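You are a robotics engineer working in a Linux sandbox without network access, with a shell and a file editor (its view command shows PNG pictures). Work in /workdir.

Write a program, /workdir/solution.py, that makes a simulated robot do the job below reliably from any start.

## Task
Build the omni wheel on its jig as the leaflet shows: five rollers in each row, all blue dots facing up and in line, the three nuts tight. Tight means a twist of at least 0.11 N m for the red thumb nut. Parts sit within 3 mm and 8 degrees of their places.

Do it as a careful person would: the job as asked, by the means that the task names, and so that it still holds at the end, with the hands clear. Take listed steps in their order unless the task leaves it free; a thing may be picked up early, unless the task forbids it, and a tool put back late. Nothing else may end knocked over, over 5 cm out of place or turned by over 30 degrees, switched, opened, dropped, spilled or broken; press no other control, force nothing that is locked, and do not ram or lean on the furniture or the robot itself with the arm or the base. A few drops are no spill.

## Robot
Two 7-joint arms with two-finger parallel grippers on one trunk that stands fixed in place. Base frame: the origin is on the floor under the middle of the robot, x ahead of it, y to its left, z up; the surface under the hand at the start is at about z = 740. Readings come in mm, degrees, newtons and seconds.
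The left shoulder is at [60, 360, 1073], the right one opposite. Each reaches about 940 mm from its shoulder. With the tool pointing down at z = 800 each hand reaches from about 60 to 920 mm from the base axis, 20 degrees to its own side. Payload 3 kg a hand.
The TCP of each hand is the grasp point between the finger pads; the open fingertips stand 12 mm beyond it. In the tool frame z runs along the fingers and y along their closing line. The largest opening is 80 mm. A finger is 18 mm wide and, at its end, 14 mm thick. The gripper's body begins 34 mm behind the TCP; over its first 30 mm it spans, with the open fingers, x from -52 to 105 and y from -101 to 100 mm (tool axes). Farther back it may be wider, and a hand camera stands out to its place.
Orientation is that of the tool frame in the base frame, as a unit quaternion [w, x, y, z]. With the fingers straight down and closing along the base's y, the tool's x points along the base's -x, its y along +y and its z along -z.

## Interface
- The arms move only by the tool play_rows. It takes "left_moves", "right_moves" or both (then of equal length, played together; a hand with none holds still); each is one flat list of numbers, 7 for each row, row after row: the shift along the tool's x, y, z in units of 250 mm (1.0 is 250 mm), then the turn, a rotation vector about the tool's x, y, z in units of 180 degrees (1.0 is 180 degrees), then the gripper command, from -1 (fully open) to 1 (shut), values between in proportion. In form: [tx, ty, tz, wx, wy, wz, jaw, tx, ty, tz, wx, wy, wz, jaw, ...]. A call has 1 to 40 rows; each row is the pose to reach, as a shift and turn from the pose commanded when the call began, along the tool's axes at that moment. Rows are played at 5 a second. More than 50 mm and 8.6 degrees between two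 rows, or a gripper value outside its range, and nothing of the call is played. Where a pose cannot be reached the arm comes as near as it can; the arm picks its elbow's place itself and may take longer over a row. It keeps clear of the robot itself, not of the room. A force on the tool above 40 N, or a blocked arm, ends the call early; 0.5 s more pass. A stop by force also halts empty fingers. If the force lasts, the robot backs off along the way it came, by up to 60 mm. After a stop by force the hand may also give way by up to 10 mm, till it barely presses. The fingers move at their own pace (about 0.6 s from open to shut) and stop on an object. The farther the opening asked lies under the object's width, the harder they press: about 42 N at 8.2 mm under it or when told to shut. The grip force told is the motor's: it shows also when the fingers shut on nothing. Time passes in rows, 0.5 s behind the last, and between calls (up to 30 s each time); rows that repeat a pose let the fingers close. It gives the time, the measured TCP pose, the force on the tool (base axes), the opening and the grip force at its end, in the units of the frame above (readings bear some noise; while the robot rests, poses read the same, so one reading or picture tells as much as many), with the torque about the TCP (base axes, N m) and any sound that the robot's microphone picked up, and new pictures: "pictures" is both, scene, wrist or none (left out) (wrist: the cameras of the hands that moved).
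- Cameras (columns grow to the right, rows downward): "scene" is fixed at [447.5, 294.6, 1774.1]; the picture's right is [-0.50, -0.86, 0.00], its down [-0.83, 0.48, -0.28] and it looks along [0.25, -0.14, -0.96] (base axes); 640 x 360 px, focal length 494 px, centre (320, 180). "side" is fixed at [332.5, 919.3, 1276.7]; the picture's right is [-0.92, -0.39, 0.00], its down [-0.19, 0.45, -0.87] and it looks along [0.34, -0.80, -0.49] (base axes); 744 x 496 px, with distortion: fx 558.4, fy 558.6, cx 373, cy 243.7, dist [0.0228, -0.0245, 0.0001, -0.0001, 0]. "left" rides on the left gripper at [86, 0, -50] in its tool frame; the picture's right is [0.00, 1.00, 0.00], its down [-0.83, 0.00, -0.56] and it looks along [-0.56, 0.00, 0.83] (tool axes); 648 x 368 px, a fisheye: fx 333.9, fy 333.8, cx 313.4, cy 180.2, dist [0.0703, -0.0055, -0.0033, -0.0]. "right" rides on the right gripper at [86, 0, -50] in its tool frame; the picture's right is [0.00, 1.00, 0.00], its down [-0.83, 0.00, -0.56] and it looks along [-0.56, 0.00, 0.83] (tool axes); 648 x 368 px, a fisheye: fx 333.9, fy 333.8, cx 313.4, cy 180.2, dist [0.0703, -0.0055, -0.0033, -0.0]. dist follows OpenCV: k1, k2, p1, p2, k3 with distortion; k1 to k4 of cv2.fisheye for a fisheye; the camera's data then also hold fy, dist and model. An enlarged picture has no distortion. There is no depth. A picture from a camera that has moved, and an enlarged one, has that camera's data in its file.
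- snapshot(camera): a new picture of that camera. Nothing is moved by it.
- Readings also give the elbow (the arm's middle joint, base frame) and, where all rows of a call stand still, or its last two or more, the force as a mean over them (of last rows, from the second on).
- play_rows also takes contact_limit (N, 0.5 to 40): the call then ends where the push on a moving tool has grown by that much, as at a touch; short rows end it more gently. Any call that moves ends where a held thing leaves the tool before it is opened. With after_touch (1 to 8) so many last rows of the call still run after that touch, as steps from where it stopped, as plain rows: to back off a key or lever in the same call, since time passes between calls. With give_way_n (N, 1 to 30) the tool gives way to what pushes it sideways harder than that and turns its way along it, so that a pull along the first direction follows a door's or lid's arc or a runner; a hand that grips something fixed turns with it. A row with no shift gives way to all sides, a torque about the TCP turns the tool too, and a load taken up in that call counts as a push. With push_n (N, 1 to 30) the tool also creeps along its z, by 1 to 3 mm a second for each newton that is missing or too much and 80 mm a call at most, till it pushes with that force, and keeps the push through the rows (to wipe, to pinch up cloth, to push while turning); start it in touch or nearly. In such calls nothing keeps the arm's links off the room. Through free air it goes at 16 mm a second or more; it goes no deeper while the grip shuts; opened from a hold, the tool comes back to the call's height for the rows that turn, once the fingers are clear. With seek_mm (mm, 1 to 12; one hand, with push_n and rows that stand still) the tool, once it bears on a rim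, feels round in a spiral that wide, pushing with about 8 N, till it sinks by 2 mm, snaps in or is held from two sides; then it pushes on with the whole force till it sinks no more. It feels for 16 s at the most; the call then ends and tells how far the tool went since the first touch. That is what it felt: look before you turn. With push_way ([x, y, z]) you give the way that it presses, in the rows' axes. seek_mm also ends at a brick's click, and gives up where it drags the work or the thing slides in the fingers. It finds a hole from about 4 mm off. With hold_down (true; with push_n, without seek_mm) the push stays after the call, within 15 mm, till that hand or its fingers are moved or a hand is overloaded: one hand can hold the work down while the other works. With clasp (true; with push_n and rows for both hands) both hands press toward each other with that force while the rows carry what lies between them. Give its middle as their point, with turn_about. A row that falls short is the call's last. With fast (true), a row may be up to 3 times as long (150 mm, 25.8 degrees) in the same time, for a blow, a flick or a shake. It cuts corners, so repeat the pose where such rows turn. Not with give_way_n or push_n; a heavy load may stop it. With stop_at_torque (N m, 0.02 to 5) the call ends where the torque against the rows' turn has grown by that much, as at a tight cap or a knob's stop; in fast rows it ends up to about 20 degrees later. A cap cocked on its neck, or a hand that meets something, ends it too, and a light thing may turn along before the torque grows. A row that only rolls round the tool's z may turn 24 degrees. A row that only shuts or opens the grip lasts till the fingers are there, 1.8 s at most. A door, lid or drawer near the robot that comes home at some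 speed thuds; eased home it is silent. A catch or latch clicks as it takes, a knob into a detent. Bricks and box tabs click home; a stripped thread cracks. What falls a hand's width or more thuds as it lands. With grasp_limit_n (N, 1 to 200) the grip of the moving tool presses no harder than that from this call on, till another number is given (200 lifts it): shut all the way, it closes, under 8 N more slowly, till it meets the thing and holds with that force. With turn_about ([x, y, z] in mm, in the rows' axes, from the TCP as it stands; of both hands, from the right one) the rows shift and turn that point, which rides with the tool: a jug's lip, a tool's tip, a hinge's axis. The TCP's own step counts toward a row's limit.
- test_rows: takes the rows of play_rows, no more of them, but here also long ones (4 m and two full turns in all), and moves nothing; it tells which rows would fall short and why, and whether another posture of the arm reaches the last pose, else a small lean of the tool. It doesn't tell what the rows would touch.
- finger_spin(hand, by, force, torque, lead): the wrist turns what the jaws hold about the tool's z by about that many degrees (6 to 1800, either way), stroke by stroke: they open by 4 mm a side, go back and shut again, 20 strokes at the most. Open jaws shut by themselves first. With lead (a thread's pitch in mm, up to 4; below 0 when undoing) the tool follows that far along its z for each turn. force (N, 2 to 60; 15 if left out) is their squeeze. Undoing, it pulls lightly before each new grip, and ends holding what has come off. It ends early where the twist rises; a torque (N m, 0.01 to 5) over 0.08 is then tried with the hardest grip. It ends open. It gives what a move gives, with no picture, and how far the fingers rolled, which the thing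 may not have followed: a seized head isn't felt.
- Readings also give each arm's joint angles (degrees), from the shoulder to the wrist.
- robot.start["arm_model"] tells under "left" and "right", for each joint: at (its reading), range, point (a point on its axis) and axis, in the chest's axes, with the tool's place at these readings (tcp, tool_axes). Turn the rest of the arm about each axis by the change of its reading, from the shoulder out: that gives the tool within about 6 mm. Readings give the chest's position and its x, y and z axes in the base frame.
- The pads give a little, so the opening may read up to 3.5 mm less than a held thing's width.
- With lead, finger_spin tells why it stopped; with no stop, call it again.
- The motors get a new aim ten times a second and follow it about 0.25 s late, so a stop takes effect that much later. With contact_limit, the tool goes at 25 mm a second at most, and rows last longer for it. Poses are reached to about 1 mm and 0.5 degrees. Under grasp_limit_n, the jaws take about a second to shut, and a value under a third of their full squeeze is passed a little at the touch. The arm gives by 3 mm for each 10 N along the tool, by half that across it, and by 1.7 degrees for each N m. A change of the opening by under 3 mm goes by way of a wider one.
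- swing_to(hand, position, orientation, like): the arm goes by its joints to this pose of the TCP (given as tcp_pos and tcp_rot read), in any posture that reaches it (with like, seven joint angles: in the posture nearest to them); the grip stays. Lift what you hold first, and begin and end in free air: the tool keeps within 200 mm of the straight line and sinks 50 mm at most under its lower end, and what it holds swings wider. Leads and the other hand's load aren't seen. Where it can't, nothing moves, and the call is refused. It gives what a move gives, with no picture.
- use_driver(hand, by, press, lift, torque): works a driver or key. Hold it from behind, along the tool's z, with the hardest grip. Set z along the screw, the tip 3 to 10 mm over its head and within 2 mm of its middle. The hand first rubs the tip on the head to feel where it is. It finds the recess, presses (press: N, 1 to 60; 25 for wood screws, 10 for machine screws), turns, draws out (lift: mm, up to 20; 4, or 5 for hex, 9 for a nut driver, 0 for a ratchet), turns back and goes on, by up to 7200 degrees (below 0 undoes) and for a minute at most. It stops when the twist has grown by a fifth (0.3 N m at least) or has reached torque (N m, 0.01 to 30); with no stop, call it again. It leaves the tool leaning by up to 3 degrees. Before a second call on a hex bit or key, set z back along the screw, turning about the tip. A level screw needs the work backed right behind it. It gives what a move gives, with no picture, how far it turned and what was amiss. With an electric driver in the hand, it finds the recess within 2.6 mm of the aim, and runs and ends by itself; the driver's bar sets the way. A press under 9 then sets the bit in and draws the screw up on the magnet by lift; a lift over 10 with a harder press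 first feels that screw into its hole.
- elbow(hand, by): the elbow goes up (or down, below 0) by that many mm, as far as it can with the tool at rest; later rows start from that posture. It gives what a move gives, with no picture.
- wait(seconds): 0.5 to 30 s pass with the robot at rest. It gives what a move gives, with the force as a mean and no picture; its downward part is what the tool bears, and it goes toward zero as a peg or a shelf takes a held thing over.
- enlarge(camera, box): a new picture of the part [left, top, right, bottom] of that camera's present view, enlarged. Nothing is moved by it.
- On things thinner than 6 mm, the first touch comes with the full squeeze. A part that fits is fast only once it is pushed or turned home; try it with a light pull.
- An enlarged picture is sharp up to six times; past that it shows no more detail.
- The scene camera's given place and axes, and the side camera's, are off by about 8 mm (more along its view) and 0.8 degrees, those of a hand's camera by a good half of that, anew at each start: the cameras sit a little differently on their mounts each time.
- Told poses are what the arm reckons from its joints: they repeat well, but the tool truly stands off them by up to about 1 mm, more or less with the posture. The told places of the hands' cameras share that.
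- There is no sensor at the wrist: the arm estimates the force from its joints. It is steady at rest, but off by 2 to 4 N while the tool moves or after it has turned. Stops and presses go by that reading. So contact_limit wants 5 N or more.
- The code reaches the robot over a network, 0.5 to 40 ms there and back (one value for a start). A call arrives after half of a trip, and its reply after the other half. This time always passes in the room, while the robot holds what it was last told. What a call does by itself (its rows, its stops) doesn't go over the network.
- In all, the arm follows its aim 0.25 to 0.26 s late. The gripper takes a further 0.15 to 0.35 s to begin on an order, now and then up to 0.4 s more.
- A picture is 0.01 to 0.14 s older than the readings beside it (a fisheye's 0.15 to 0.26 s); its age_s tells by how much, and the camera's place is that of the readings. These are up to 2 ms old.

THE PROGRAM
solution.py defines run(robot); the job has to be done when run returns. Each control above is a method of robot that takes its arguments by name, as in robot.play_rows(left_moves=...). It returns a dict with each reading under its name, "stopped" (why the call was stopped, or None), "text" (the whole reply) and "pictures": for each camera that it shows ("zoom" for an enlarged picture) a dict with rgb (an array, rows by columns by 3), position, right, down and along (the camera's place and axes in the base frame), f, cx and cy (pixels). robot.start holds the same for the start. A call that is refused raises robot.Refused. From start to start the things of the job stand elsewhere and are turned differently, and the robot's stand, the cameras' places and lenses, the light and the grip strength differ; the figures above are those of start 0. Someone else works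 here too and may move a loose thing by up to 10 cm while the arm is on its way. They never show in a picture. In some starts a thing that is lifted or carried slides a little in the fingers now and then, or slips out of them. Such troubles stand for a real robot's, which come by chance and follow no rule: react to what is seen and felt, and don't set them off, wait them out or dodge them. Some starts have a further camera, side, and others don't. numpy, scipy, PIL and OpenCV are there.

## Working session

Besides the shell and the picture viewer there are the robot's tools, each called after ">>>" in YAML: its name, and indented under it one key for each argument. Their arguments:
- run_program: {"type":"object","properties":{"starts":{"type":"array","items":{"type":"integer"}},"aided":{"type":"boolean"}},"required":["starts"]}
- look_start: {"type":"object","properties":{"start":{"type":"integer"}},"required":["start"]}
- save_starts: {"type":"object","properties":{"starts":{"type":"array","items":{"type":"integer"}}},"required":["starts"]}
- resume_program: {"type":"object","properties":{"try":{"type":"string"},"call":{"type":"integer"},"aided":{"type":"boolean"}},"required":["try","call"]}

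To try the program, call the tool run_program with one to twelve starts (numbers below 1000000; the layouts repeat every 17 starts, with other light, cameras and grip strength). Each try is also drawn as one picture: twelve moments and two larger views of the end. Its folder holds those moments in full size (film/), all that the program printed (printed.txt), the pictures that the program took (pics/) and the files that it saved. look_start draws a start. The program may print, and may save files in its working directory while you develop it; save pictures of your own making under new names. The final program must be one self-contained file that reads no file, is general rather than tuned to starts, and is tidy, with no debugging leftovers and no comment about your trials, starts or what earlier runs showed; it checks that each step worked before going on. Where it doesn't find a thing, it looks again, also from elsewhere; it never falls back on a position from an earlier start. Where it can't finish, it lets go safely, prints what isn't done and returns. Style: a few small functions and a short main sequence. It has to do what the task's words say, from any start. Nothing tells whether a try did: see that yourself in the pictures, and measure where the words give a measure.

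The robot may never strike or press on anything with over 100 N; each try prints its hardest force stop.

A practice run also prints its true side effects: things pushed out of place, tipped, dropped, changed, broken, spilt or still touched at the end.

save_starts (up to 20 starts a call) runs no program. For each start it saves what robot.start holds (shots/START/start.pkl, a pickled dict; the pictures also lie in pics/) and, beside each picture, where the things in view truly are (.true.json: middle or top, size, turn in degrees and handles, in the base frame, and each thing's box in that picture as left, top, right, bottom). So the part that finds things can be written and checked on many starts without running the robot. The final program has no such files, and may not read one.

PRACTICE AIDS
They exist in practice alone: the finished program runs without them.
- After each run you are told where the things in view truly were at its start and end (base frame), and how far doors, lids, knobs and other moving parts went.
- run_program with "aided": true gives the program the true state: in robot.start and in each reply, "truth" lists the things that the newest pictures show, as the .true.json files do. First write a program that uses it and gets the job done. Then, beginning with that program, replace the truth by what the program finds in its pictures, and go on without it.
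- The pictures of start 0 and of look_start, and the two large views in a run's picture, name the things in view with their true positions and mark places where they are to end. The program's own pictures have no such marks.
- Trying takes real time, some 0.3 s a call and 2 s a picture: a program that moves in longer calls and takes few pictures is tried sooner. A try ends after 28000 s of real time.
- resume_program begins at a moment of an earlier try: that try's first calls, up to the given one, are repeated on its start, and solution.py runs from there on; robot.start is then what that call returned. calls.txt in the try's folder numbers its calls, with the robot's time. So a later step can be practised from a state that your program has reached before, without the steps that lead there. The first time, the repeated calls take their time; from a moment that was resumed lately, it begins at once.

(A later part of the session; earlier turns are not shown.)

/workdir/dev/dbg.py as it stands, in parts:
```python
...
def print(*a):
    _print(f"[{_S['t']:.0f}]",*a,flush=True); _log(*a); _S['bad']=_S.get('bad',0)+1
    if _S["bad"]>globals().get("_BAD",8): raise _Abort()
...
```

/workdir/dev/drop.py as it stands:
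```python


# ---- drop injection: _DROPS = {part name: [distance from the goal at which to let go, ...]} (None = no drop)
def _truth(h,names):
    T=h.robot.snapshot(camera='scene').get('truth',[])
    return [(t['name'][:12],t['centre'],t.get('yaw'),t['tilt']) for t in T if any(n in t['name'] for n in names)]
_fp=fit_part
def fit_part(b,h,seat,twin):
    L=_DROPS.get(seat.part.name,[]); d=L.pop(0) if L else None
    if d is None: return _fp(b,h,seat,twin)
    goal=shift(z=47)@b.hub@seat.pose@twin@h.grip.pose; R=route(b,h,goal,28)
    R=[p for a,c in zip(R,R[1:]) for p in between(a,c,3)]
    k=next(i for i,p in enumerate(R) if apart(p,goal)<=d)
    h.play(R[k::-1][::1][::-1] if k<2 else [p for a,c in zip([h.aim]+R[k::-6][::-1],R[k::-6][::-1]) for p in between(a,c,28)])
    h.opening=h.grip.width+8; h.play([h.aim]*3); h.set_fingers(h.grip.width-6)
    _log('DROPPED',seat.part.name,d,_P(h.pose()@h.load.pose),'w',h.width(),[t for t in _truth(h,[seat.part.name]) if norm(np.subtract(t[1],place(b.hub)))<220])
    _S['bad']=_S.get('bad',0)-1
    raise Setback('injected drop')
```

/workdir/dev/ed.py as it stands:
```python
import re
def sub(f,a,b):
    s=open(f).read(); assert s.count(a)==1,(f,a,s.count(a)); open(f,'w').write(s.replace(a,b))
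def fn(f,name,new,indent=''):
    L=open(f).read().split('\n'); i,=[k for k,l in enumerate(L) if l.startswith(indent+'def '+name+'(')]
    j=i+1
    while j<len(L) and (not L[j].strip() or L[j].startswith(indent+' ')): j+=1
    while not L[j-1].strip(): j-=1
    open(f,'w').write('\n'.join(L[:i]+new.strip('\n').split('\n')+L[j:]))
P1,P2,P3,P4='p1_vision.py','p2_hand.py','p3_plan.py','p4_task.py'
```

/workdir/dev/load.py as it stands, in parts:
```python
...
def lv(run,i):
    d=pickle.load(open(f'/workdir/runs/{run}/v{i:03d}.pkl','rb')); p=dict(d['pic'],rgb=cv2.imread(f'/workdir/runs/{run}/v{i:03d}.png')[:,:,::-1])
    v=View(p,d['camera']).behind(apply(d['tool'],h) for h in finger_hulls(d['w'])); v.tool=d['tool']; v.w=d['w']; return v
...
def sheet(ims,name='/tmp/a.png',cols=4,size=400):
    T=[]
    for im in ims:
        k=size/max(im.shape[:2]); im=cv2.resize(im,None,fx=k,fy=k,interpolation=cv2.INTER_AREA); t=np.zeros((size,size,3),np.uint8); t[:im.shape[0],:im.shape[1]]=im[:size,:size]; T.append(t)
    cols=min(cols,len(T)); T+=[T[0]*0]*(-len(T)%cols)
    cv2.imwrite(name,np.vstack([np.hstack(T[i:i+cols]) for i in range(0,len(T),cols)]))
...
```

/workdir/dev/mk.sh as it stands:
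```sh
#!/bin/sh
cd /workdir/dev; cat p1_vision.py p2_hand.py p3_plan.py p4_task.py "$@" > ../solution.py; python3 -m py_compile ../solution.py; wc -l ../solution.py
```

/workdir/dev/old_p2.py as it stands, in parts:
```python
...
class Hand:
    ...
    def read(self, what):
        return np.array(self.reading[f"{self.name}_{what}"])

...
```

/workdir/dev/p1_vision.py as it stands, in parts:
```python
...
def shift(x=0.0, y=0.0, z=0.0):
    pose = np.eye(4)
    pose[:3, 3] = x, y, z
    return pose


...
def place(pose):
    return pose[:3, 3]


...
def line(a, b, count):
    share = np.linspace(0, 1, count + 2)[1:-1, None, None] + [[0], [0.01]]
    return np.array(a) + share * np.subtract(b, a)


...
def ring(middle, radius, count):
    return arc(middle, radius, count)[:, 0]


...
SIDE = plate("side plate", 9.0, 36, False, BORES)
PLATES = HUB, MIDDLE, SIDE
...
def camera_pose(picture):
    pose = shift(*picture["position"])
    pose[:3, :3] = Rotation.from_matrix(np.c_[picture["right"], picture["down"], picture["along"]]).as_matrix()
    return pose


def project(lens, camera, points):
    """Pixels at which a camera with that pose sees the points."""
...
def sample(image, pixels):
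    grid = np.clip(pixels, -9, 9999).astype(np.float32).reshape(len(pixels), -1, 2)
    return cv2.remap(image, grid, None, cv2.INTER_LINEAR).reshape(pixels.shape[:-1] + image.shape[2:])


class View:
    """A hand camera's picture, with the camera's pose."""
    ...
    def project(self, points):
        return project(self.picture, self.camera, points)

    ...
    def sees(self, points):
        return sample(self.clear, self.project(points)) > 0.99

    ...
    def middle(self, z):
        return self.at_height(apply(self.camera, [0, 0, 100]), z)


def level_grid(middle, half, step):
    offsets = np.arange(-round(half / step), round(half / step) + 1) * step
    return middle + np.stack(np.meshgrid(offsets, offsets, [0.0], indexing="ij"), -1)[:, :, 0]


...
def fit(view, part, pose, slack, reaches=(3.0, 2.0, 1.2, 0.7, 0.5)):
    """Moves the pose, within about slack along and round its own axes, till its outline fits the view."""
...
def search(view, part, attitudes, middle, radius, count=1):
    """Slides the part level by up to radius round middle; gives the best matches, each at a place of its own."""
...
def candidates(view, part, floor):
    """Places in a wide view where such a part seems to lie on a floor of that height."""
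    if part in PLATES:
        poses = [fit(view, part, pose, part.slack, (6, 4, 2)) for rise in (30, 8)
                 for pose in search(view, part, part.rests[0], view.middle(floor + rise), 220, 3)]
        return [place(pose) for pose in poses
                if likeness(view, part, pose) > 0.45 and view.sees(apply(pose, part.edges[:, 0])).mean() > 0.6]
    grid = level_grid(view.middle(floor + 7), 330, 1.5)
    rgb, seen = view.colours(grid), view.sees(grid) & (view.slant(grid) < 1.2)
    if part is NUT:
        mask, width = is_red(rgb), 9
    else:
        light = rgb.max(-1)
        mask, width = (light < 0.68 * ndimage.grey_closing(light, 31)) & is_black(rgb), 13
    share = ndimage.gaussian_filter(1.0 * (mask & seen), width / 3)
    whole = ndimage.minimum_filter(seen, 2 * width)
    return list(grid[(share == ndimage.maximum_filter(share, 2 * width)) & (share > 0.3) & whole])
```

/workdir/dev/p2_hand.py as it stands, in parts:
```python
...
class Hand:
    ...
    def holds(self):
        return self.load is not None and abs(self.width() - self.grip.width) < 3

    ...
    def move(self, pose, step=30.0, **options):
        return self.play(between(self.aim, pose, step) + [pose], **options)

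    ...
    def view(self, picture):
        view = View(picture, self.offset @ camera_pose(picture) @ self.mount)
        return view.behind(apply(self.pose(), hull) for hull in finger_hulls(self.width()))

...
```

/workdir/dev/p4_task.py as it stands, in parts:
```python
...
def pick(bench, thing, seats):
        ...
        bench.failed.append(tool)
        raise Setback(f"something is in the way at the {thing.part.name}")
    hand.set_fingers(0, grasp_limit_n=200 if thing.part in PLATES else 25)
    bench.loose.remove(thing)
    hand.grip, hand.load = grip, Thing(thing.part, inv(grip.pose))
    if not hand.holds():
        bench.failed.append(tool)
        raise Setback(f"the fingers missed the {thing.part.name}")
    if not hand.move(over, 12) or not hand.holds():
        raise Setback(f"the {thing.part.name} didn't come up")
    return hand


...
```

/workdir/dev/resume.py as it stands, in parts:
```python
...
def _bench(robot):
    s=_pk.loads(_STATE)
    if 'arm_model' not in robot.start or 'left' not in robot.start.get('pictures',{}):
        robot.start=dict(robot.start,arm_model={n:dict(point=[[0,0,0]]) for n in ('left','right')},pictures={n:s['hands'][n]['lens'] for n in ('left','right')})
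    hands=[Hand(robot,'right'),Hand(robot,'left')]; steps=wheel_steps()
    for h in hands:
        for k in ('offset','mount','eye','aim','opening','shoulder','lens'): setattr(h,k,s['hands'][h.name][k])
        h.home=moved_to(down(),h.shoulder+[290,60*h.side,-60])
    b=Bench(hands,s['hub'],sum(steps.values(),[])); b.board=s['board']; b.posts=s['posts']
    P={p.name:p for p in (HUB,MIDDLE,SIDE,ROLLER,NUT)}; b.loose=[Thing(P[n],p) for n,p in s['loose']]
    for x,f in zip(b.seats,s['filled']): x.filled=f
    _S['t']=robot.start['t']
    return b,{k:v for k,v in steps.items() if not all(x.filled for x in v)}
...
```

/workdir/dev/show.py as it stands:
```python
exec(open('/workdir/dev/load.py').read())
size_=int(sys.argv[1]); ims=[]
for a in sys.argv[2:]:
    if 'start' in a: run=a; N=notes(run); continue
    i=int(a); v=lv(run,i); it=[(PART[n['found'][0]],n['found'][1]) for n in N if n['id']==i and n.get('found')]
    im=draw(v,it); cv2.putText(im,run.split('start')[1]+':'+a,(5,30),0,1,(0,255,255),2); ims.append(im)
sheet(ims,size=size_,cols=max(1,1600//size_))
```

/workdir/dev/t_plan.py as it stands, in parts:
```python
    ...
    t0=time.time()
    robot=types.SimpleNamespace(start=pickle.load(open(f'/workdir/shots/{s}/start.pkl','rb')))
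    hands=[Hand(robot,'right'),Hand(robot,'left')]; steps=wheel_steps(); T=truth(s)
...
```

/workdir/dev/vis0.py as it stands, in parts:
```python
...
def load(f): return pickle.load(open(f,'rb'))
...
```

```bash
cd /workdir/dev && cat > /tmp/e.py <<'E'
from ed import *
sub(P1,'''        poses = [fit(view, part, pose, part.slack, (6, 4, 2)) for rise in (30, 8)
                 for pose in search(view, part, part.rests[0], view.middle(floor + rise), 220, 3)]''',
'''        poses = [fit(view, part, pose, part.slack, (6, 4, 2)) for rest, rise in ((0, 30), (0, 8), (2, 45))
                 for pose in search(view, part, part.rests[rest], view.middle(floor + rise), 220, 3)]''')
E
PYTHONPATH=. python3 /tmp/e.py; cat > /tmp/t.py <<'E'
exec(open('/workdir/dev/load.py').read())
run='026_start26'
for f in sorted(glob.glob(f'/workdir/runs/{run}/v*.pkl')):
    i=int(f[-7:-4]); v=lv(run,i)
    if v.picture.get('model')=='fisheye' and v.sees(ring([702,-95,798],55,12)).mean()>.6:
        t=time.time();print(i,place(v.camera).round(),[c.round().tolist() for c in candidates(v,SIDE,748)],round(time.time()-t,1))
E
python3 /tmp/t.py
```

```text
3 [ 599. -197.  974.] [[747.0, -360.0, 770.0], [675.0, -169.0, 779.0], [747.0, -360.0, 770.0], [708.0, -90.0, 789.0]] 1.9
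4 [ 614. -107. 1032.] [[675.0, -170.0, 778.0], [706.0, -94.0, 789.0], [702.0, -95.0, 799.0]] 2.0
7 [ 674.  166. 1066.] [] 2.0
8 [ 647.  -89. 1071.] [[702.0, -97.0, 799.0], [675.0, -169.0, 779.0], [702.0, -95.0, 798.0], [675.0, -173.0, 765.0], [702.0, -95.0, 799.0]] 2.0
13 [ 684. -274. 1071.] [[747.0, -360.0, 771.0], [676.0, -170.0, 780.0], [747.0, -360.0, 771.0], [959.0, -308.0, 722.0], [952.0, -182.0, 762.0], [747.0, -360.0, 771.0]] 1.9
15 [ 424. -504. 1071.] [] 1.9
18 [ 719. -105. 1014.] [[675.0, -169.0, 779.0], [702.0, -95.0, 798.0], [702.0, -95.0, 799.0]] 2.0
20 [ 764. -231. 1013.] [[676.0, -169.0, 780.0], [946.0, -186.0, 757.0], [702.0, -94.0, 797.0]] 2.0
21 [ 705.   79. 1013.] [] 2.0
22 [ 777.  -32. 1014.] [] 2.0
29 [ 681.  192. 1068.] [[817.0, 113.0, 801.0]] 2.1
34 [620. -28. 990.] [] 2.2
35 [ 491. -130.  994.] [[675.0, -169.0, 779.0]] 2.3
42 [ 672.  165. 1067.] [] 2.3
43 [ 647.  -89. 1072.] [[675.0, -169.0, 779.0], [702.0, -95.0, 798.0], [702.0, -95.0, 799.0]] 2.2
47 [ 684. -273. 1071.] [[747.0, -359.0, 771.0], [676.0, -170.0, 779.0], [747.0, -359.0, 771.0], [958.0, -308.0, 723.0], [676.0, -170.0, 779.0], [747.0, -359.0, 771.0]] 2.3
49 [ 424. -504. 1071.] [] 2.2
52 [ 719. -105. 1013.] [[675.0, -169.0, 779.0], [702.0, -94.0, 795.0], [702.0, -95.0, 799.0]] 2.3
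```

```bash
cd /workdir/dev && cat > /tmp/e.py <<'E'
from ed import *
sub(P4,'''    if not hand.move(over, 12) or not hand.holds():''','''    if not hand.move(shift(z=32) @ tool if thing.part in PLATES else over, 12) or not hand.holds():''')
E
PYTHONPATH=. python3 /tmp/e.py; cat > /tmp/head.py <<'E'

_R=np.random.default_rng()
_DROPS={'roller':[round(_R.uniform(0,50)) if i%4==1 else None for i in range(14)],'middle plate':[round(_R.uniform(0,110))],'side plate':[round(_R.uniform(0,130))],'nut':[round(_R.uniform(0,60)),None,None,round(_R.uniform(0,60))]}
_BAD=5
E
cat torque_test.py | head -30; ./mk.sh dbg.py /tmp/head.py drop.py
```

```text
_ds=do_step
def do_step(b,s):
    _ds(b,s)
    if s[0].part is not NUT: return
    h=active(b); grip=NUT.grips[0]
    def yaw(point):
        T=h.robot.snapshot(camera=h.name)['truth']
        return [(t['name'][:10],t['centre'],t.get('yaw'),t['tilt']) for t in T if 'roller' not in t['name'] and 'plate' not in t['name'] and norm(np.array(t['centre'])[:2]-point[:2])<25]
    for seat in s:
        h=min(b.hands,key=lambda h:h.effort(b.hub@seat.pose@wound_back(b,h,seat)@grip.pose@turn(z=90))+apart(h.aim,b.hub)/100)
        tool=b.hub@seat.pose@wound_back(b,h,seat)@shift(z=.8)@grip.pose; h.opening=21
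        travel(b,h,shift(z=40)@tool); _log('YAW',yaw(place(tool)))
        h.move(tool,5,contact_limit=9); h.settle(tool,.35)
        h.roll(0,0,60,grasp_limit_n=16); h.roll(21,0,-60); _log('YAW 16N',yaw(place(tool)))
        h.roll(0,0,60,grasp_limit_n=200); h.roll(21,0,-60); _log('YAW full',yaw(place(tool)))
        h.move(shift(z=40)@h.aim,14)
1400 ../solution.py
```

>>> run_program:
  starts: [2,4,5,6]
  aided: true

```text
start 2: the program ran to its end; ended at 1303 s after 820 calls; force stops 0; side effects: none; picture: runs/027_start2/film.png
truly, at the start (base frame, mm): orange middle plate middle [747.0, 220.0, 774.0], turned -90.0 degrees; silver side plate middle [748.0, -160.0, 767.0], turned -90.0 degrees; black roller middle [640.0, 358.0, 759.0], turned 71.0 degrees; black roller middle [483.0, 313.0, 751.0], turned 152.0 degrees; black roller middle [509.0, 236.0, 759.0], turned -11.0 degrees; black roller middle [824.0, 19.0, 759.0], turned 154.0 degrees; black roller middle [467.0, 101.0, 751.0], turned -138.0 degrees; black roller middle [559.0, -67.0, 759.0], turned 47.0 degrees; black roller middle [452.0, -72.0, 751.0], turned -117.0 degrees; black roller middle [480.0, -257.0, 751.0], turned -99.0 degrees; black roller middle [581.0, -356.0, 751.0], turned -47.0 degrees; black roller middle [711.0, -287.0, 759.0], turned 180.0 degrees; red thumb nut middle [820.0, 150.0, 753.0], turned -76.0 degrees; red thumb nut middle [749.0, 90.0, 753.0], turned -109.0 degrees; red thumb nut middle [750.0, -27.0, 753.0], turned -28.0 degrees; silver wheel hub middle [674.0, 30.0, 791.0], turned -90.0 degrees
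truly, at the end (base frame, mm): orange middle plate middle [674.0, 28.0, 790.0], turned -93.0 degrees; silver side plate middle [675.0, 28.0, 807.0], turned -93.0 degrees; black roller middle [713.0, -4.0, 799.0], turned 51.0 degrees; black roller middle [660.0, 76.0, 799.0], turned -165.0 degrees; black roller middle [692.0, 76.0, 776.0], turned -20.0 degrees; black roller middle [634.0, 59.0, 776.0], turned 52.0 degrees; black roller middle [688.0, -21.0, 776.0], turned -164.0 degrees; black roller middle [725.0, 26.0, 776.0], turned 88.0 degrees; black roller middle [632.0, -1.0, 776.0], turned -56.0 degrees; black roller middle [623.0, 29.0, 799.0], turned -93.0 degrees; black roller middle [717.0, 55.0, 799.0], turned -56.0 degrees; black roller middle [657.0, -20.0, 799.0], turned 160.0 degrees; red thumb nut middle [664.0, 47.0, 817.0], turned -131.0 degrees; red thumb nut middle [663.0, 10.0, 817.0], turned -48.0 degrees; red thumb nut middle [695.0, 27.0, 817.0], turned 121.0 degrees
[158] Trying again: the roller is no longer there.
[205] Trying again: injected drop.
[318] Trying again: injected drop.
[371] Trying again: injected drop.
[490] Trying again: injected drop.
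[610] Trying again: injected drop.
[696] Trying again: injected drop.
[719] Trying again: the nut has slid in the fingers.
[895] Trying again: injected drop.
[1298] The wheel is built.

start 4: the program ran to its end; ended at 413 s after 288 calls; force stops 0; side effects: none; picture: runs/027_start4/film.png
truly, at the start (base frame, mm): orange middle plate middle [747.0, 120.0, 774.0], turned -90.0 degrees; silver side plate middle [748.0, -260.0, 767.0], turned -90.0 degrees; black roller middle [664.0, 326.0, 751.0], turned -179.0 degrees; black roller middle [508.0, -111.0, 759.0], turned 180.0 degrees; black roller middle [539.0, 114.0, 759.0], turned 177.0 degrees; black roller middle [706.0, 220.0, 759.0], turned 2.0 degrees; black roller middle [510.0, 253.0, 759.0], turned -120.0 degrees; black roller middle [460.0, 42.0, 751.0], turned 36.0 degrees; black roller middle [465.0, -343.0, 751.0], turned -47.0 degrees; black roller middle [605.0, -185.0, 760.0], turned -147.0 degrees; black roller middle [839.0, -151.0, 759.0], turned -119.0 degrees; black roller middle [774.0, -169.0, 759.0], turned -179.0 degrees; red thumb nut middle [792.0, -109.0, 753.0], turned -173.0 degrees; red thumb nut middle [717.0, -168.0, 753.0], turned 122.0 degrees; red thumb nut middle [654.0, -192.0, 753.0], turned -78.0 degrees; silver wheel hub middle [674.0, -70.0, 791.0], turned -90.0 degrees
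truly, at the end (base frame, mm): orange middle plate middle [713.0, -14.0, 790.0], turned -121.0 degrees; silver side plate middle [748.0, -260.0, 767.0], turned -90.0 degrees; black roller middle [664.0, 326.0, 751.0], turned -179.0 degrees; black roller middle [634.0, -99.0, 776.0], turned 126.0 degrees; black roller middle [690.0, -21.0, 776.0], turned 162.0 degrees; black roller middle [706.0, 220.0, 759.0], turned 2.0 degrees; black roller middle [510.0, 253.0, 759.0], turned -120.0 degrees; black roller middle [460.0, 42.0, 751.0], turned 36.0 degrees; black roller middle [465.0, -343.0, 751.0], turned -47.0 degrees; black roller middle [634.0, -39.0, 776.0], turned -126.0 degrees; black roller middle [726.0, -70.0, 776.0], turned -90.0 degrees; black roller middle [691.0, -118.0, 776.0], turned -162.0 degrees; red thumb nut middle [792.0, -109.0, 753.0], turned -173.0 degrees; red thumb nut middle [427.0, -50.0, 745.0], turned 152.0 degrees; red thumb nut middle [654.0, -192.0, 753.0], turned -78.0 degrees; silver wheel hub middle [674.0, -70.0, 791.0], turned -90.0 degrees
[156] Trying again: injected drop.
[257] Trying again: injected drop.
[317] Trying again: injected drop.
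[329] Trying again: no middle plate is within reach.
[344] Trying again: no middle plate is within reach.
[370] Trying again: no middle plate is within reach.
[383] Trying again: no middle plate is within reach.
[396] Trying again: no middle plate is within reach.
[409] Trying again: no middle plate is within reach.
aborted

start 5: the program ran to its end; ended at 733 s after 528 calls; force stops 0; side effects: none; picture: runs/027_start5/film.png
truly, at the start (base frame, mm): orange middle plate middle [747.0, 170.0, 774.0], turned -90.0 degrees; silver side plate middle [748.0, -210.0, 767.0], turned -90.0 degrees; black roller middle [640.0, 242.0, 759.0], turned -112.0 degrees; black roller middle [511.0, 126.0, 759.0], turned -32.0 degrees; black roller middle [582.0, 222.0, 759.0], turned 101.0 degrees; black roller middle [642.0, 393.0, 751.0], turned -69.0 degrees; black roller middle [473.0, 155.0, 751.0], turned 143.0 degrees; black roller middle [624.0, 87.0, 759.0], turned -24.0 degrees; black roller middle [464.0, -60.0, 751.0], turned 129.0 degrees; black roller middle [458.0, -128.0, 751.0], turned 104.0 degrees; black roller middle [786.0, -21.0, 759.0], turned -119.0 degrees; black roller middle [572.0, -371.0, 755.0], turned 97.0 degrees; red thumb nut middle [715.0, 338.0, 745.0], turned 180.0 degrees; red thumb nut middle [431.0, 236.0, 745.0], turned 160.0 degrees; red thumb nut middle [523.0, -263.0, 753.0], turned -32.0 degrees; silver wheel hub middle [674.0, -20.0, 791.0], turned -90.0 degrees
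truly, at the end (base frame, mm): orange middle plate middle [675.0, -19.0, 790.0], turned -90.0 degrees; silver side plate middle [704.0, -92.0, 792.0], turned -98.0 degrees; black roller middle [691.0, -68.0, 776.0], turned -162.0 degrees; black roller middle [726.0, -20.0, 776.0], turned -90.0 degrees; black roller middle [624.0, -19.0, 799.0], turned 90.0 degrees; black roller middle [660.0, 29.0, 799.0], turned -162.0 degrees; black roller middle [660.0, -68.0, 799.0], turned -18.0 degrees; black roller middle [634.0, -49.0, 776.0], turned -54.0 degrees; black roller middle [691.0, 28.0, 776.0], turned 162.0 degrees; black roller middle [717.0, 10.0, 799.0], turned 126.0 degrees; black roller middle [634.0, 11.0, 776.0], turned -127.0 degrees; black roller middle [717.0, -50.0, 799.0], turned 54.0 degrees; red thumb nut middle [715.0, 338.0, 745.0], turned 180.0 degrees; red thumb nut middle [431.0, 236.0, 745.0], turned 160.0 degrees; red thumb nut middle [523.0, -263.0, 753.0], turned -32.0 degrees; silver wheel hub middle [674.0, -20.0, 791.0], turned -90.0 degrees
[151] Trying again: injected drop.
[260] Trying again: injected drop.
[326] Trying again: injected drop.
[456] Trying again: injected drop.
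[561] Trying again: the left hand didn't arrive: stopped in row 17 (left hand): the held thing left the tool; the commanded pose is now the measured one.
[589] Trying again: injected drop.
[657] Trying again: injected drop.
[671] Trying again: no side plate is within reach.
[686] Trying again: no side plate is within reach.
[701] Trying again: no side plate is within reach.
[716] Trying again: no side plate is within reach.
[731] Trying again: no side plate is within reach.
aborted

start 6: the program ran to its end; ended at 556 s after 428 calls; force stops 0; side effects: none; picture: runs/027_start6/film.png
truly, at the start (base frame, mm): orange middle plate middle [747.0, 270.0, 774.0], turned -90.0 degrees; silver side plate middle [748.0, -110.0, 767.0], turned -90.0 degrees; black roller middle [566.0, 56.0, 759.0], turned 2.0 degrees; black roller middle [522.0, -18.0, 759.0], turned -133.0 degrees; black roller middle [451.0, 270.0, 751.0], turned 40.0 degrees; black roller middle [801.0, 73.0, 759.0], turned 27.0 degrees; black roller middle [527.0, 385.0, 759.0], turned 169.0 degrees; black roller middle [488.0, 188.0, 753.0], turned -11.0 degrees; black roller middle [683.0, 180.0, 759.0], turned 12.0 degrees; black roller middle [648.0, -19.0, 759.0], turned -144.0 degrees; black roller middle [428.0, -146.0, 751.0], turned 115.0 degrees; black roller middle [513.0, 110.0, 759.0], turned -148.0 degrees; red thumb nut middle [594.0, 6.0, 753.0], turned 177.0 degrees; red thumb nut middle [532.0, -84.0, 753.0], turned 93.0 degrees; red thumb nut middle [580.0, 102.0, 753.0], turned 108.0 degrees; silver wheel hub middle [674.0, 80.0, 791.0], turned -90.0 degrees
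truly, at the end (base frame, mm): orange middle plate middle [675.0, 80.0, 790.0], turned -90.0 degrees; silver side plate middle [748.0, -110.0, 767.0], turned -90.0 degrees; black roller middle [634.0, 50.0, 776.0], turned -54.0 degrees; black roller middle [716.0, 110.0, 799.0], turned -54.0 degrees; black roller middle [756.0, 53.0, 759.0], turned 52.0 degrees; black roller middle [726.0, 80.0, 776.0], turned 90.0 degrees; black roller middle [526.0, 382.0, 759.0], turned 169.0 degrees; black roller middle [659.0, 128.0, 799.0], turned 18.0 degrees; black roller middle [691.0, 129.0, 776.0], turned -18.0 degrees; black roller middle [634.0, 110.0, 776.0], turned -126.0 degrees; black roller middle [428.0, -146.0, 751.0], turned 115.0 degrees; black roller middle [691.0, 31.0, 776.0], turned -163.0 degrees; red thumb nut middle [426.0, -50.0, 745.0], turned 170.0 degrees; red thumb nut middle [532.0, -84.0, 753.0], turned 93.0 degrees; red thumb nut middle [457.0, 25.0, 745.0], turned 115.0 degrees; silver wheel hub middle [673.0, 80.0, 791.0], turned -90.0 degrees
[184] Trying again: injected drop.
[294] Trying again: injected drop.
[352] Trying again: injected drop.
[467] Trying again: injected drop.
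[481] Trying again: the roller is no longer there.
[492] Trying again: the roller is no longer there.
[508] Trying again: the roller is no longer there.
[525] Trying again: the roller is no longer there.
[541] Trying again: the roller is no longer there.
[556] Trying again: the roller is no longer there.
aborted
```

```bash
cd /workdir/runs; for s in 2 4 5 6; do echo == $s; grep -A0 "DROPPED" 027_start$s/log.txt | cut -c1-110; done; for s in 4 5 6; do echo == $s; n=$(grep -n DROPPED 027_start$s/log.txt | tail -1 | cut -d: -f1); tail -n +$n 027_start$s/log.txt | cut -c1-330 | head -32; done
```

```text
== 2
[205|258] DROPPED roller 6 [731.8  28.9 823.2  -0.9   0.1] w 27.1 [('black roller', [634.0, 60.0, 776.0], 54.0
--
[318|414] DROPPED roller 30 [ 692.3  107.9  822.2 -107.5    0.2] w 27.1 [('black roller', [691.0, 108.0, 759.0
--
[371|518] DROPPED middle plate 76 [702.1 100.5 853.7  -0.7   0.3] w 50.5 [('orange middl', [704.0, 106.0, 785.
--
[490|666] DROPPED roller 22 [605.2  31.5 846.4   2.5   0.2] w 27.1 [('black roller', [716.0, 0.0, 799.0], 53.0
--
[610|818] DROPPED side plate 110 [712.8 -70.5 834.9  -0.6   0.1] w 50.5 [('silver side ', [715.0, -70.0, 780.0
--
[696|957] DROPPED nut 30 [651.   73.9 863.3 -29.5   0.1] w 7.6 [('red thumb nu', [652.0, 73.0, 816.0], -86.0, 
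--
[895|1512] DROPPED nut 58 [628.4 -32.8 862.6  13.3   0.2] w 7.9 [('red thumb nu', [665.0, 48.0, 817.0], -123.0
== 4
[156|204] DROPPED roller 39 [762.6 -86.6 822.3 -10.1   7.1] w 27.1 [('black roller', [508.0, -111.0, 759.0], 1
--
[257|322] DROPPED roller 38 [680.2  14.9 822.6  74.9   0.3] w 27.1 [('black roller', [634.0, -100.0, 776.0], 1
--
[317|447] DROPPED middle plate 23 [681.9 -48.8 852.6  -0.1   0.2] w 50.2 [('orange middl', [713.0, -14.0, 790.
== 5
[151|197] DROPPED roller 47 [591.6 -32.  820.3  46.9   0.2] w 27.0 [('black roller', [592.0, -32.0, 759.0], -4
--
[260|330] DROPPED roller 41 [728.9 -80.8 820.6 -64.2   0.3] w 27.3 [('black roller', [727.0, -82.0, 759.0], -1
--
[326|456] DROPPED middle plate 53 [691.8  27.8 853.1  -0.4   0.1] w 50.5 [('orange middl', [693.0, 43.0, 793.0
--
[456|637] DROPPED roller 26 [737.5 -62.7 846.4 -31.    0. ] w 26.7 [('black roller', [691.0, -68.0, 776.0], -1
--
[589|812] DROPPED roller 32 [656.5  60.7 847.3 -60.9   0. ] w 27.0 [('black roller', [691.0, -68.0, 776.0], -1
--
[657|906] DROPPED side plate 48 [692.1 -62.  852.7   0.    0.1] w 49.9 [('silver side ', [704.0, -92.0, 792.0]
== 6
[184|221] DROPPED roller 41 [685.4 168.7 814.1 -85.3   0.1] w 27.0 [('black roller', [566.0, 53.0, 759.0], 2.0
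--
[294|363] DROPPED roller 27 [693.1   4.7 823.  -71.    0.3] w 27.0 [('black roller', [633.0, 50.0, 776.0], -54
--
[352|474] DROPPED middle plate 106 [709.7 175.6 842.1  -0.5   0.4] w 50.3 [('orange middl', [711.0, 177.0, 780
--
[467|635] DROPPED roller 41 [753.5  54.4 841.5 -38.1   0. ] w 27.0 [('black roller', [634.0, 50.0, 776.0], -54
== 4
[317|447] DROPPED middle plate 23 [681.9 -48.8 852.6  -0.1   0.2] w 50.2 [('orange middl', [713.0, -14.0, 790.0], -121.0, 34)]
[317|447] Trying again: injected drop.
[322|455]   SEAT 5 False 6.0 v96 0.11 [ 0.07 -0.11  6.02  0.05  0.73  0.15]
[322|464]    rec v98 side plate [737. -95. 849.] -> None
[329|476]    rec v100 side plate [718. -10. 799.] -> middle plate [718.6  -9.7 799.6 -31.1  33.5] 0.86
[329|480]    rec v101 side plate [800. -98. 798.] -> None
[329|480] SURVEY missing [0, 0, 0, 0] n 10
[329|480] Trying again: no middle plate is within reach.
[337|485]   SEAT 5 False 6.7 v102 0.11 [-0.18  0.1   6.65 -0.3  -0.29 -0.34]
[337|493]    rec v104 side plate [737. -95. 849.] -> None
[344|505]    rec v106 side plate [718. -10. 800.] -> middle plate [718.8  -9.5 799.7 -31.1  33.4] 0.87
[344|505] SURVEY missing [0, 0, 0, 0] n 10
[344|505] Trying again: no middle plate is within reach.
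[350|511]   SEAT 5 False 6.1 v107 0.11 [-0.12 -0.12  6.12 -0.11 -0.1   0.38]
[350|519]    rec v109 side plate [737. -95. 849.] -> None
[370|556]    rec v114 side plate [718.  -9. 801.] -> middle plate [718.6  -9.4 799.7 -31.   33.4] 0.95
[370|556] SURVEY missing [0, 0, 0, 0] n 10
[370|556] Trying again: no middle plate is within reach.
[376|560]   SEAT 5 False -0.2 v115 0.12 [-0.16  0.2  -0.22  0.66 -0.77 -0.61]
[376|567]    rec v117 side plate [ 736. -115.  850.] -> None
[383|576]    rec v119 side plate [718. -10. 800.] -> middle plate [718.7  -9.7 799.4 -31.   33.4] 0.93
[383|576] SURVEY missing [0, 0, 0, 0] n 10
[383|576] Trying again: no middle plate is within reach.
[390|580]   SEAT 5 False 6.2 v120 0.12 [-0.03 -0.05  6.22 -0.32  0.51  0.37]
[390|587]    rec v122 side plate [737. -94. 849.] -> None
[396|597]    rec v124 side plate [718. -10. 800.] -> middle plate [718.5  -9.8 799.4 -31.   33.5] 0.91
[396|597] SURVEY missing [0, 0, 0, 0] n 10
[396|597] Trying again: no middle plate is within reach.
[403|601]   SEAT 5 False 5.9 v125 0.12 [ 0.19 -0.2   5.87 -0.75 -0.19 -0.15]
[403|608]    rec v127 side plate [737. -95. 849.] -> None
[409|617]    rec v129 side plate [718. -10. 800.] -> middle plate [718.6  -9.6 799.5 -31.1  33.4] 0.92
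[409|621]    rec v130 side plate [799.  41. 799.] -> None
== 5
[657|906] DROPPED side plate 48 [692.1 -62.  852.7   0.    0.1] w 49.9 [('silver side ', [704.0, -92.0, 792.0], -98.0, 43)]
[657|906] Trying again: injected drop.
[662|911]   SEAT 11 False 4.4 v186 0.18 [ 0.03 -0.27  4.37  0.42 -0.14 -0.57]
[662|919]    rec v188 side plate [730.  -1. 858.] -> None
[662|923]    rec v189 side plate [730. -95. 859.] -> None
[671|933]    rec v191 side plate [703. -95. 795.] -> side plate [703.9 -94.7 795.   -8.4  42.7] 0.91
[671|933] SURVEY missing [0, 0, 0, 0] n 4
[671|933] Trying again: no side plate is within reach.
[677|937]   SEAT 11 False 4.3 v192 0.18 [ 0.07 -0.27  4.26 -0.57  0.26 -0.54]
[677|944]    rec v194 side plate [729.   3. 859.] -> None
[677|949]    rec v195 side plate [730. -95. 858.] -> None
[686|959]    rec v197 side plate [704. -95. 795.] -> side plate [704.  -95.  794.9  -8.4  42.7] 0.89
[686|959] SURVEY missing [0, 0, 0, 0] n 4
[686|959] Trying again: no side plate is within reach.
[692|964]   SEAT 11 False -1.5 v198 0.18 [ 0.36  0.14 -1.51  1.01 -0.64  0.41]
[692|972]    rec v200 side plate [730.  -0. 858.] -> None
[692|976]    rec v201 side plate [731. -95. 858.] -> None
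[701|988]    rec v203 side plate [704. -95. 795.] -> side plate [703.9 -94.8 795.1  -8.5  42.7] 0.87
[701|988] SURVEY missing [0, 0, 0, 0] n 4
[701|988] Trying again: no side plate is within reach.
[707|993]   SEAT 11 False -1.6 v204 0.19 [ 0.29  0.16 -1.62  0.87 -0.87  0.43]
[707|1002]    rec v206 side plate [729.   1. 859.] -> None
[707|1006]    rec v207 side plate [730. -96. 858.] -> None
[716|1017]    rec v209 side plate [703. -95. 796.] -> side plate [704.1 -95.  795.   -8.4  42.7] 0.87
[716|1017] SURVEY missing [0, 0, 0, 0] n 4
[716|1017] Trying again: no side plate is within reach.
[722|1022]   SEAT 11 False -1.4 v210 0.21 [ 0.4   0.21 -1.44  0.88 -0.62  0.51]
[722|1029]    rec v212 side plate [729.   1. 859.] -> None
[722|1034]    rec v213 side plate [730. -94. 858.] -> None
[731|1045]    rec v215 side plate [703. -95. 795.] -> side plate [704.  -94.9 794.8  -8.5  42.7] 0.88
[731|1045] SURVEY missing [0, 0, 0, 0] n 4
[731|1045] Trying again: no side plate is within reach.
== 6
[467|635] DROPPED roller 41 [753.5  54.4 841.5 -38.1   0. ] w 27.0 [('black roller', [634.0, 50.0, 776.0], -54.0, 15), ('black roller', [716.0, 110.0, 799.0], -54.0, 15), ('black roller', [756.0, 53.0, 759.0], 52.0, 0), ('black roller', [726.0, 80.0, 776.0], 90.0, 15), ('black roller', [659.0, 128.0, 799.0], 18.0, 12), ('black r
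[467|635] Trying again: injected drop.
[473|640]   wheel v115 0.95 [ 0.39 -0.13 38.01 -0.21]
[473|641]   SEAT 6 True 0.1 v116 0.75 [-0.16  0.39  0.14 -0.1   0.    0.22]
[473|642]   SEAT 7 True 0.1 v117 0.80 [-0.22  0.68  0.15 -0.1  -0.   -0.34]
[473|643]   SEAT 8 False -0.0 v118 0.21 [-0.44  0.01 -0.03  0.04 -0.   -0.29]
[473|644]   SEAT 9 False 0.1 v119 0.01 [-0.    0.25  0.07  0.03 -0.   -0.25]
[473|645]   SEAT 10 False -0.1 v120 0.04 [-0.11 -0.67 -0.11  0.13 -0.   -0.26]
[473|647]    rec v122 roller [632.  73. 806.] -> None
[473|648]    rec v123 roller [695. 217. 806.] -> None
[473|649]    rec v124 roller [719.  59. 806.] -> None
[477|653]    rec v126 roller [757.  50. 755.] -> roller [ 754.7   53.2  759.1 -217.9    0.3] 0.77
[477|653] SURVEY missing [0, 0, 0, 0] n 7
[477|653] PICK roller [ 754.6   53.2  759.4 -217.9    0.3]
[481|657]    rec v127 roller [755.  53. 759.] -> None
[481|657] Trying again: the roller is no longer there.
[483|660]   wheel v128 0.94 [ 0.09 -0.16 38.12 -0.21]
[483|661]   SEAT 6 True 0.2 v129 0.75 [-0.11  0.34  0.16 -0.1  -0.    0.2 ]
[483|662]   SEAT 7 True 0.2 v130 0.78 [-0.26  0.59  0.22 -0.12  0.   -0.39]
[483|663]   SEAT 8 False 0.0 v131 0.15 [-0.39  0.17  0.03  0.02 -0.   -0.4 ]
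[483|664]   SEAT 9 False 0.1 v132 0.00 [ 0.14  0.25  0.06 -0.    0.   -0.13]
[483|665]   SEAT 10 False -0.1 v133 0.04 [-0.09 -0.64 -0.13  0.16 -0.   -0.14]
[483|668]    rec v135 roller [632.  73. 806.] -> None
[483|669]    rec v136 roller [695. 216. 806.] -> None
[483|671]    rec v137 roller [719.  60. 806.] -> None
[487|674]    rec v139 roller [756.  51. 755.] -> roller [ 754.6   53.4  759.5 -217.8    0.3] 0.75
[487|674] SURVEY missing [0, 0, 0, 0] n 7
[487|674] PICK roller [ 754.6   53.4  759.4 -217.8    0.3]
[492|680]    rec v140 roller [755.  53. 759.] -> None
[492|680] Trying again: the roller is no longer there.
[494|682]   wheel v141 0.94 [ 0.2  -0.21 38.13 -0.21]
[494|683]   SEAT 6 True 0.1 v142 0.75 [-0.12  0.42  0.07 -0.1   0.    0.21]
```

```bash
cd /workdir/dev; python3 show.py 530 027_start4 100 114 027_start5 191 027_start6 126 127 140; grep "rec v" ../runs/027_start6/log.txt | tail -24 | grep "755.  53"
```

```text
[492|680]    rec v140 roller [755.  53. 759.] -> None
[508|710]    rec v153 roller [755.  53. 759.] -> None
[525|741]    rec v166 roller [755.  53. 759.] -> None
[541|771]    rec v179 roller [755.  53. 759.] -> None
```

View /tmp/a.png

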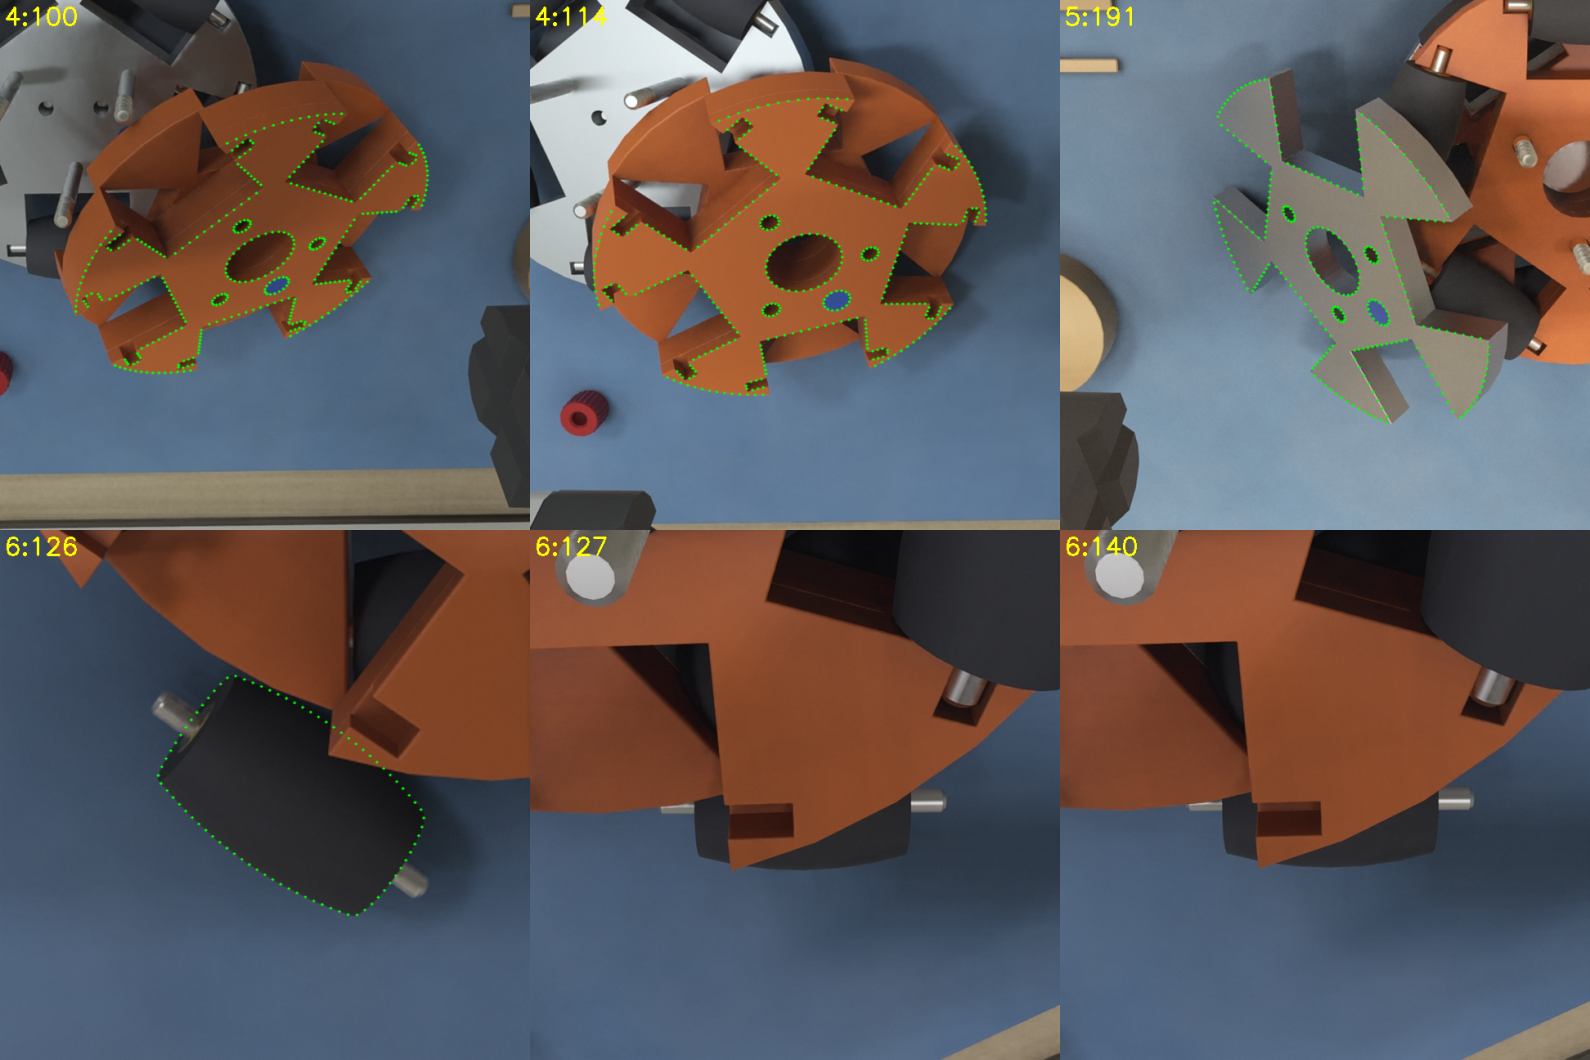

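```bash
cd /workdir/dev; cat > /tmp/t.py <<'E'
exec(open('/workdir/dev/load.py').read())
ims=[]
for s in (0,4,9,13):
    st=pickle.load(open(f'/workdir/shots/{s}/start.pkl','rb')); p=st['pictures']['scene']; v=View(p,camera_pose(p))
    g=level_grid(np.array([550,0,740.]),700,2.); im=np.ascontiguousarray(sample(p['rgb'],v.project(g))[:,:,::-1])
    for x in range(200,1000,100): cv2.line(im,(0,int((x+150)/2)),(700,int((x+150)/2)),(0,255,255),1); cv2.putText(im,str(x),(0,int((x+150)/2)),0,.5,(0,255,255))
    ims.append(im)
sheet(ims,cols=2,size=700)
E
python3 /tmp/t.py
```

```text
(no output)
```

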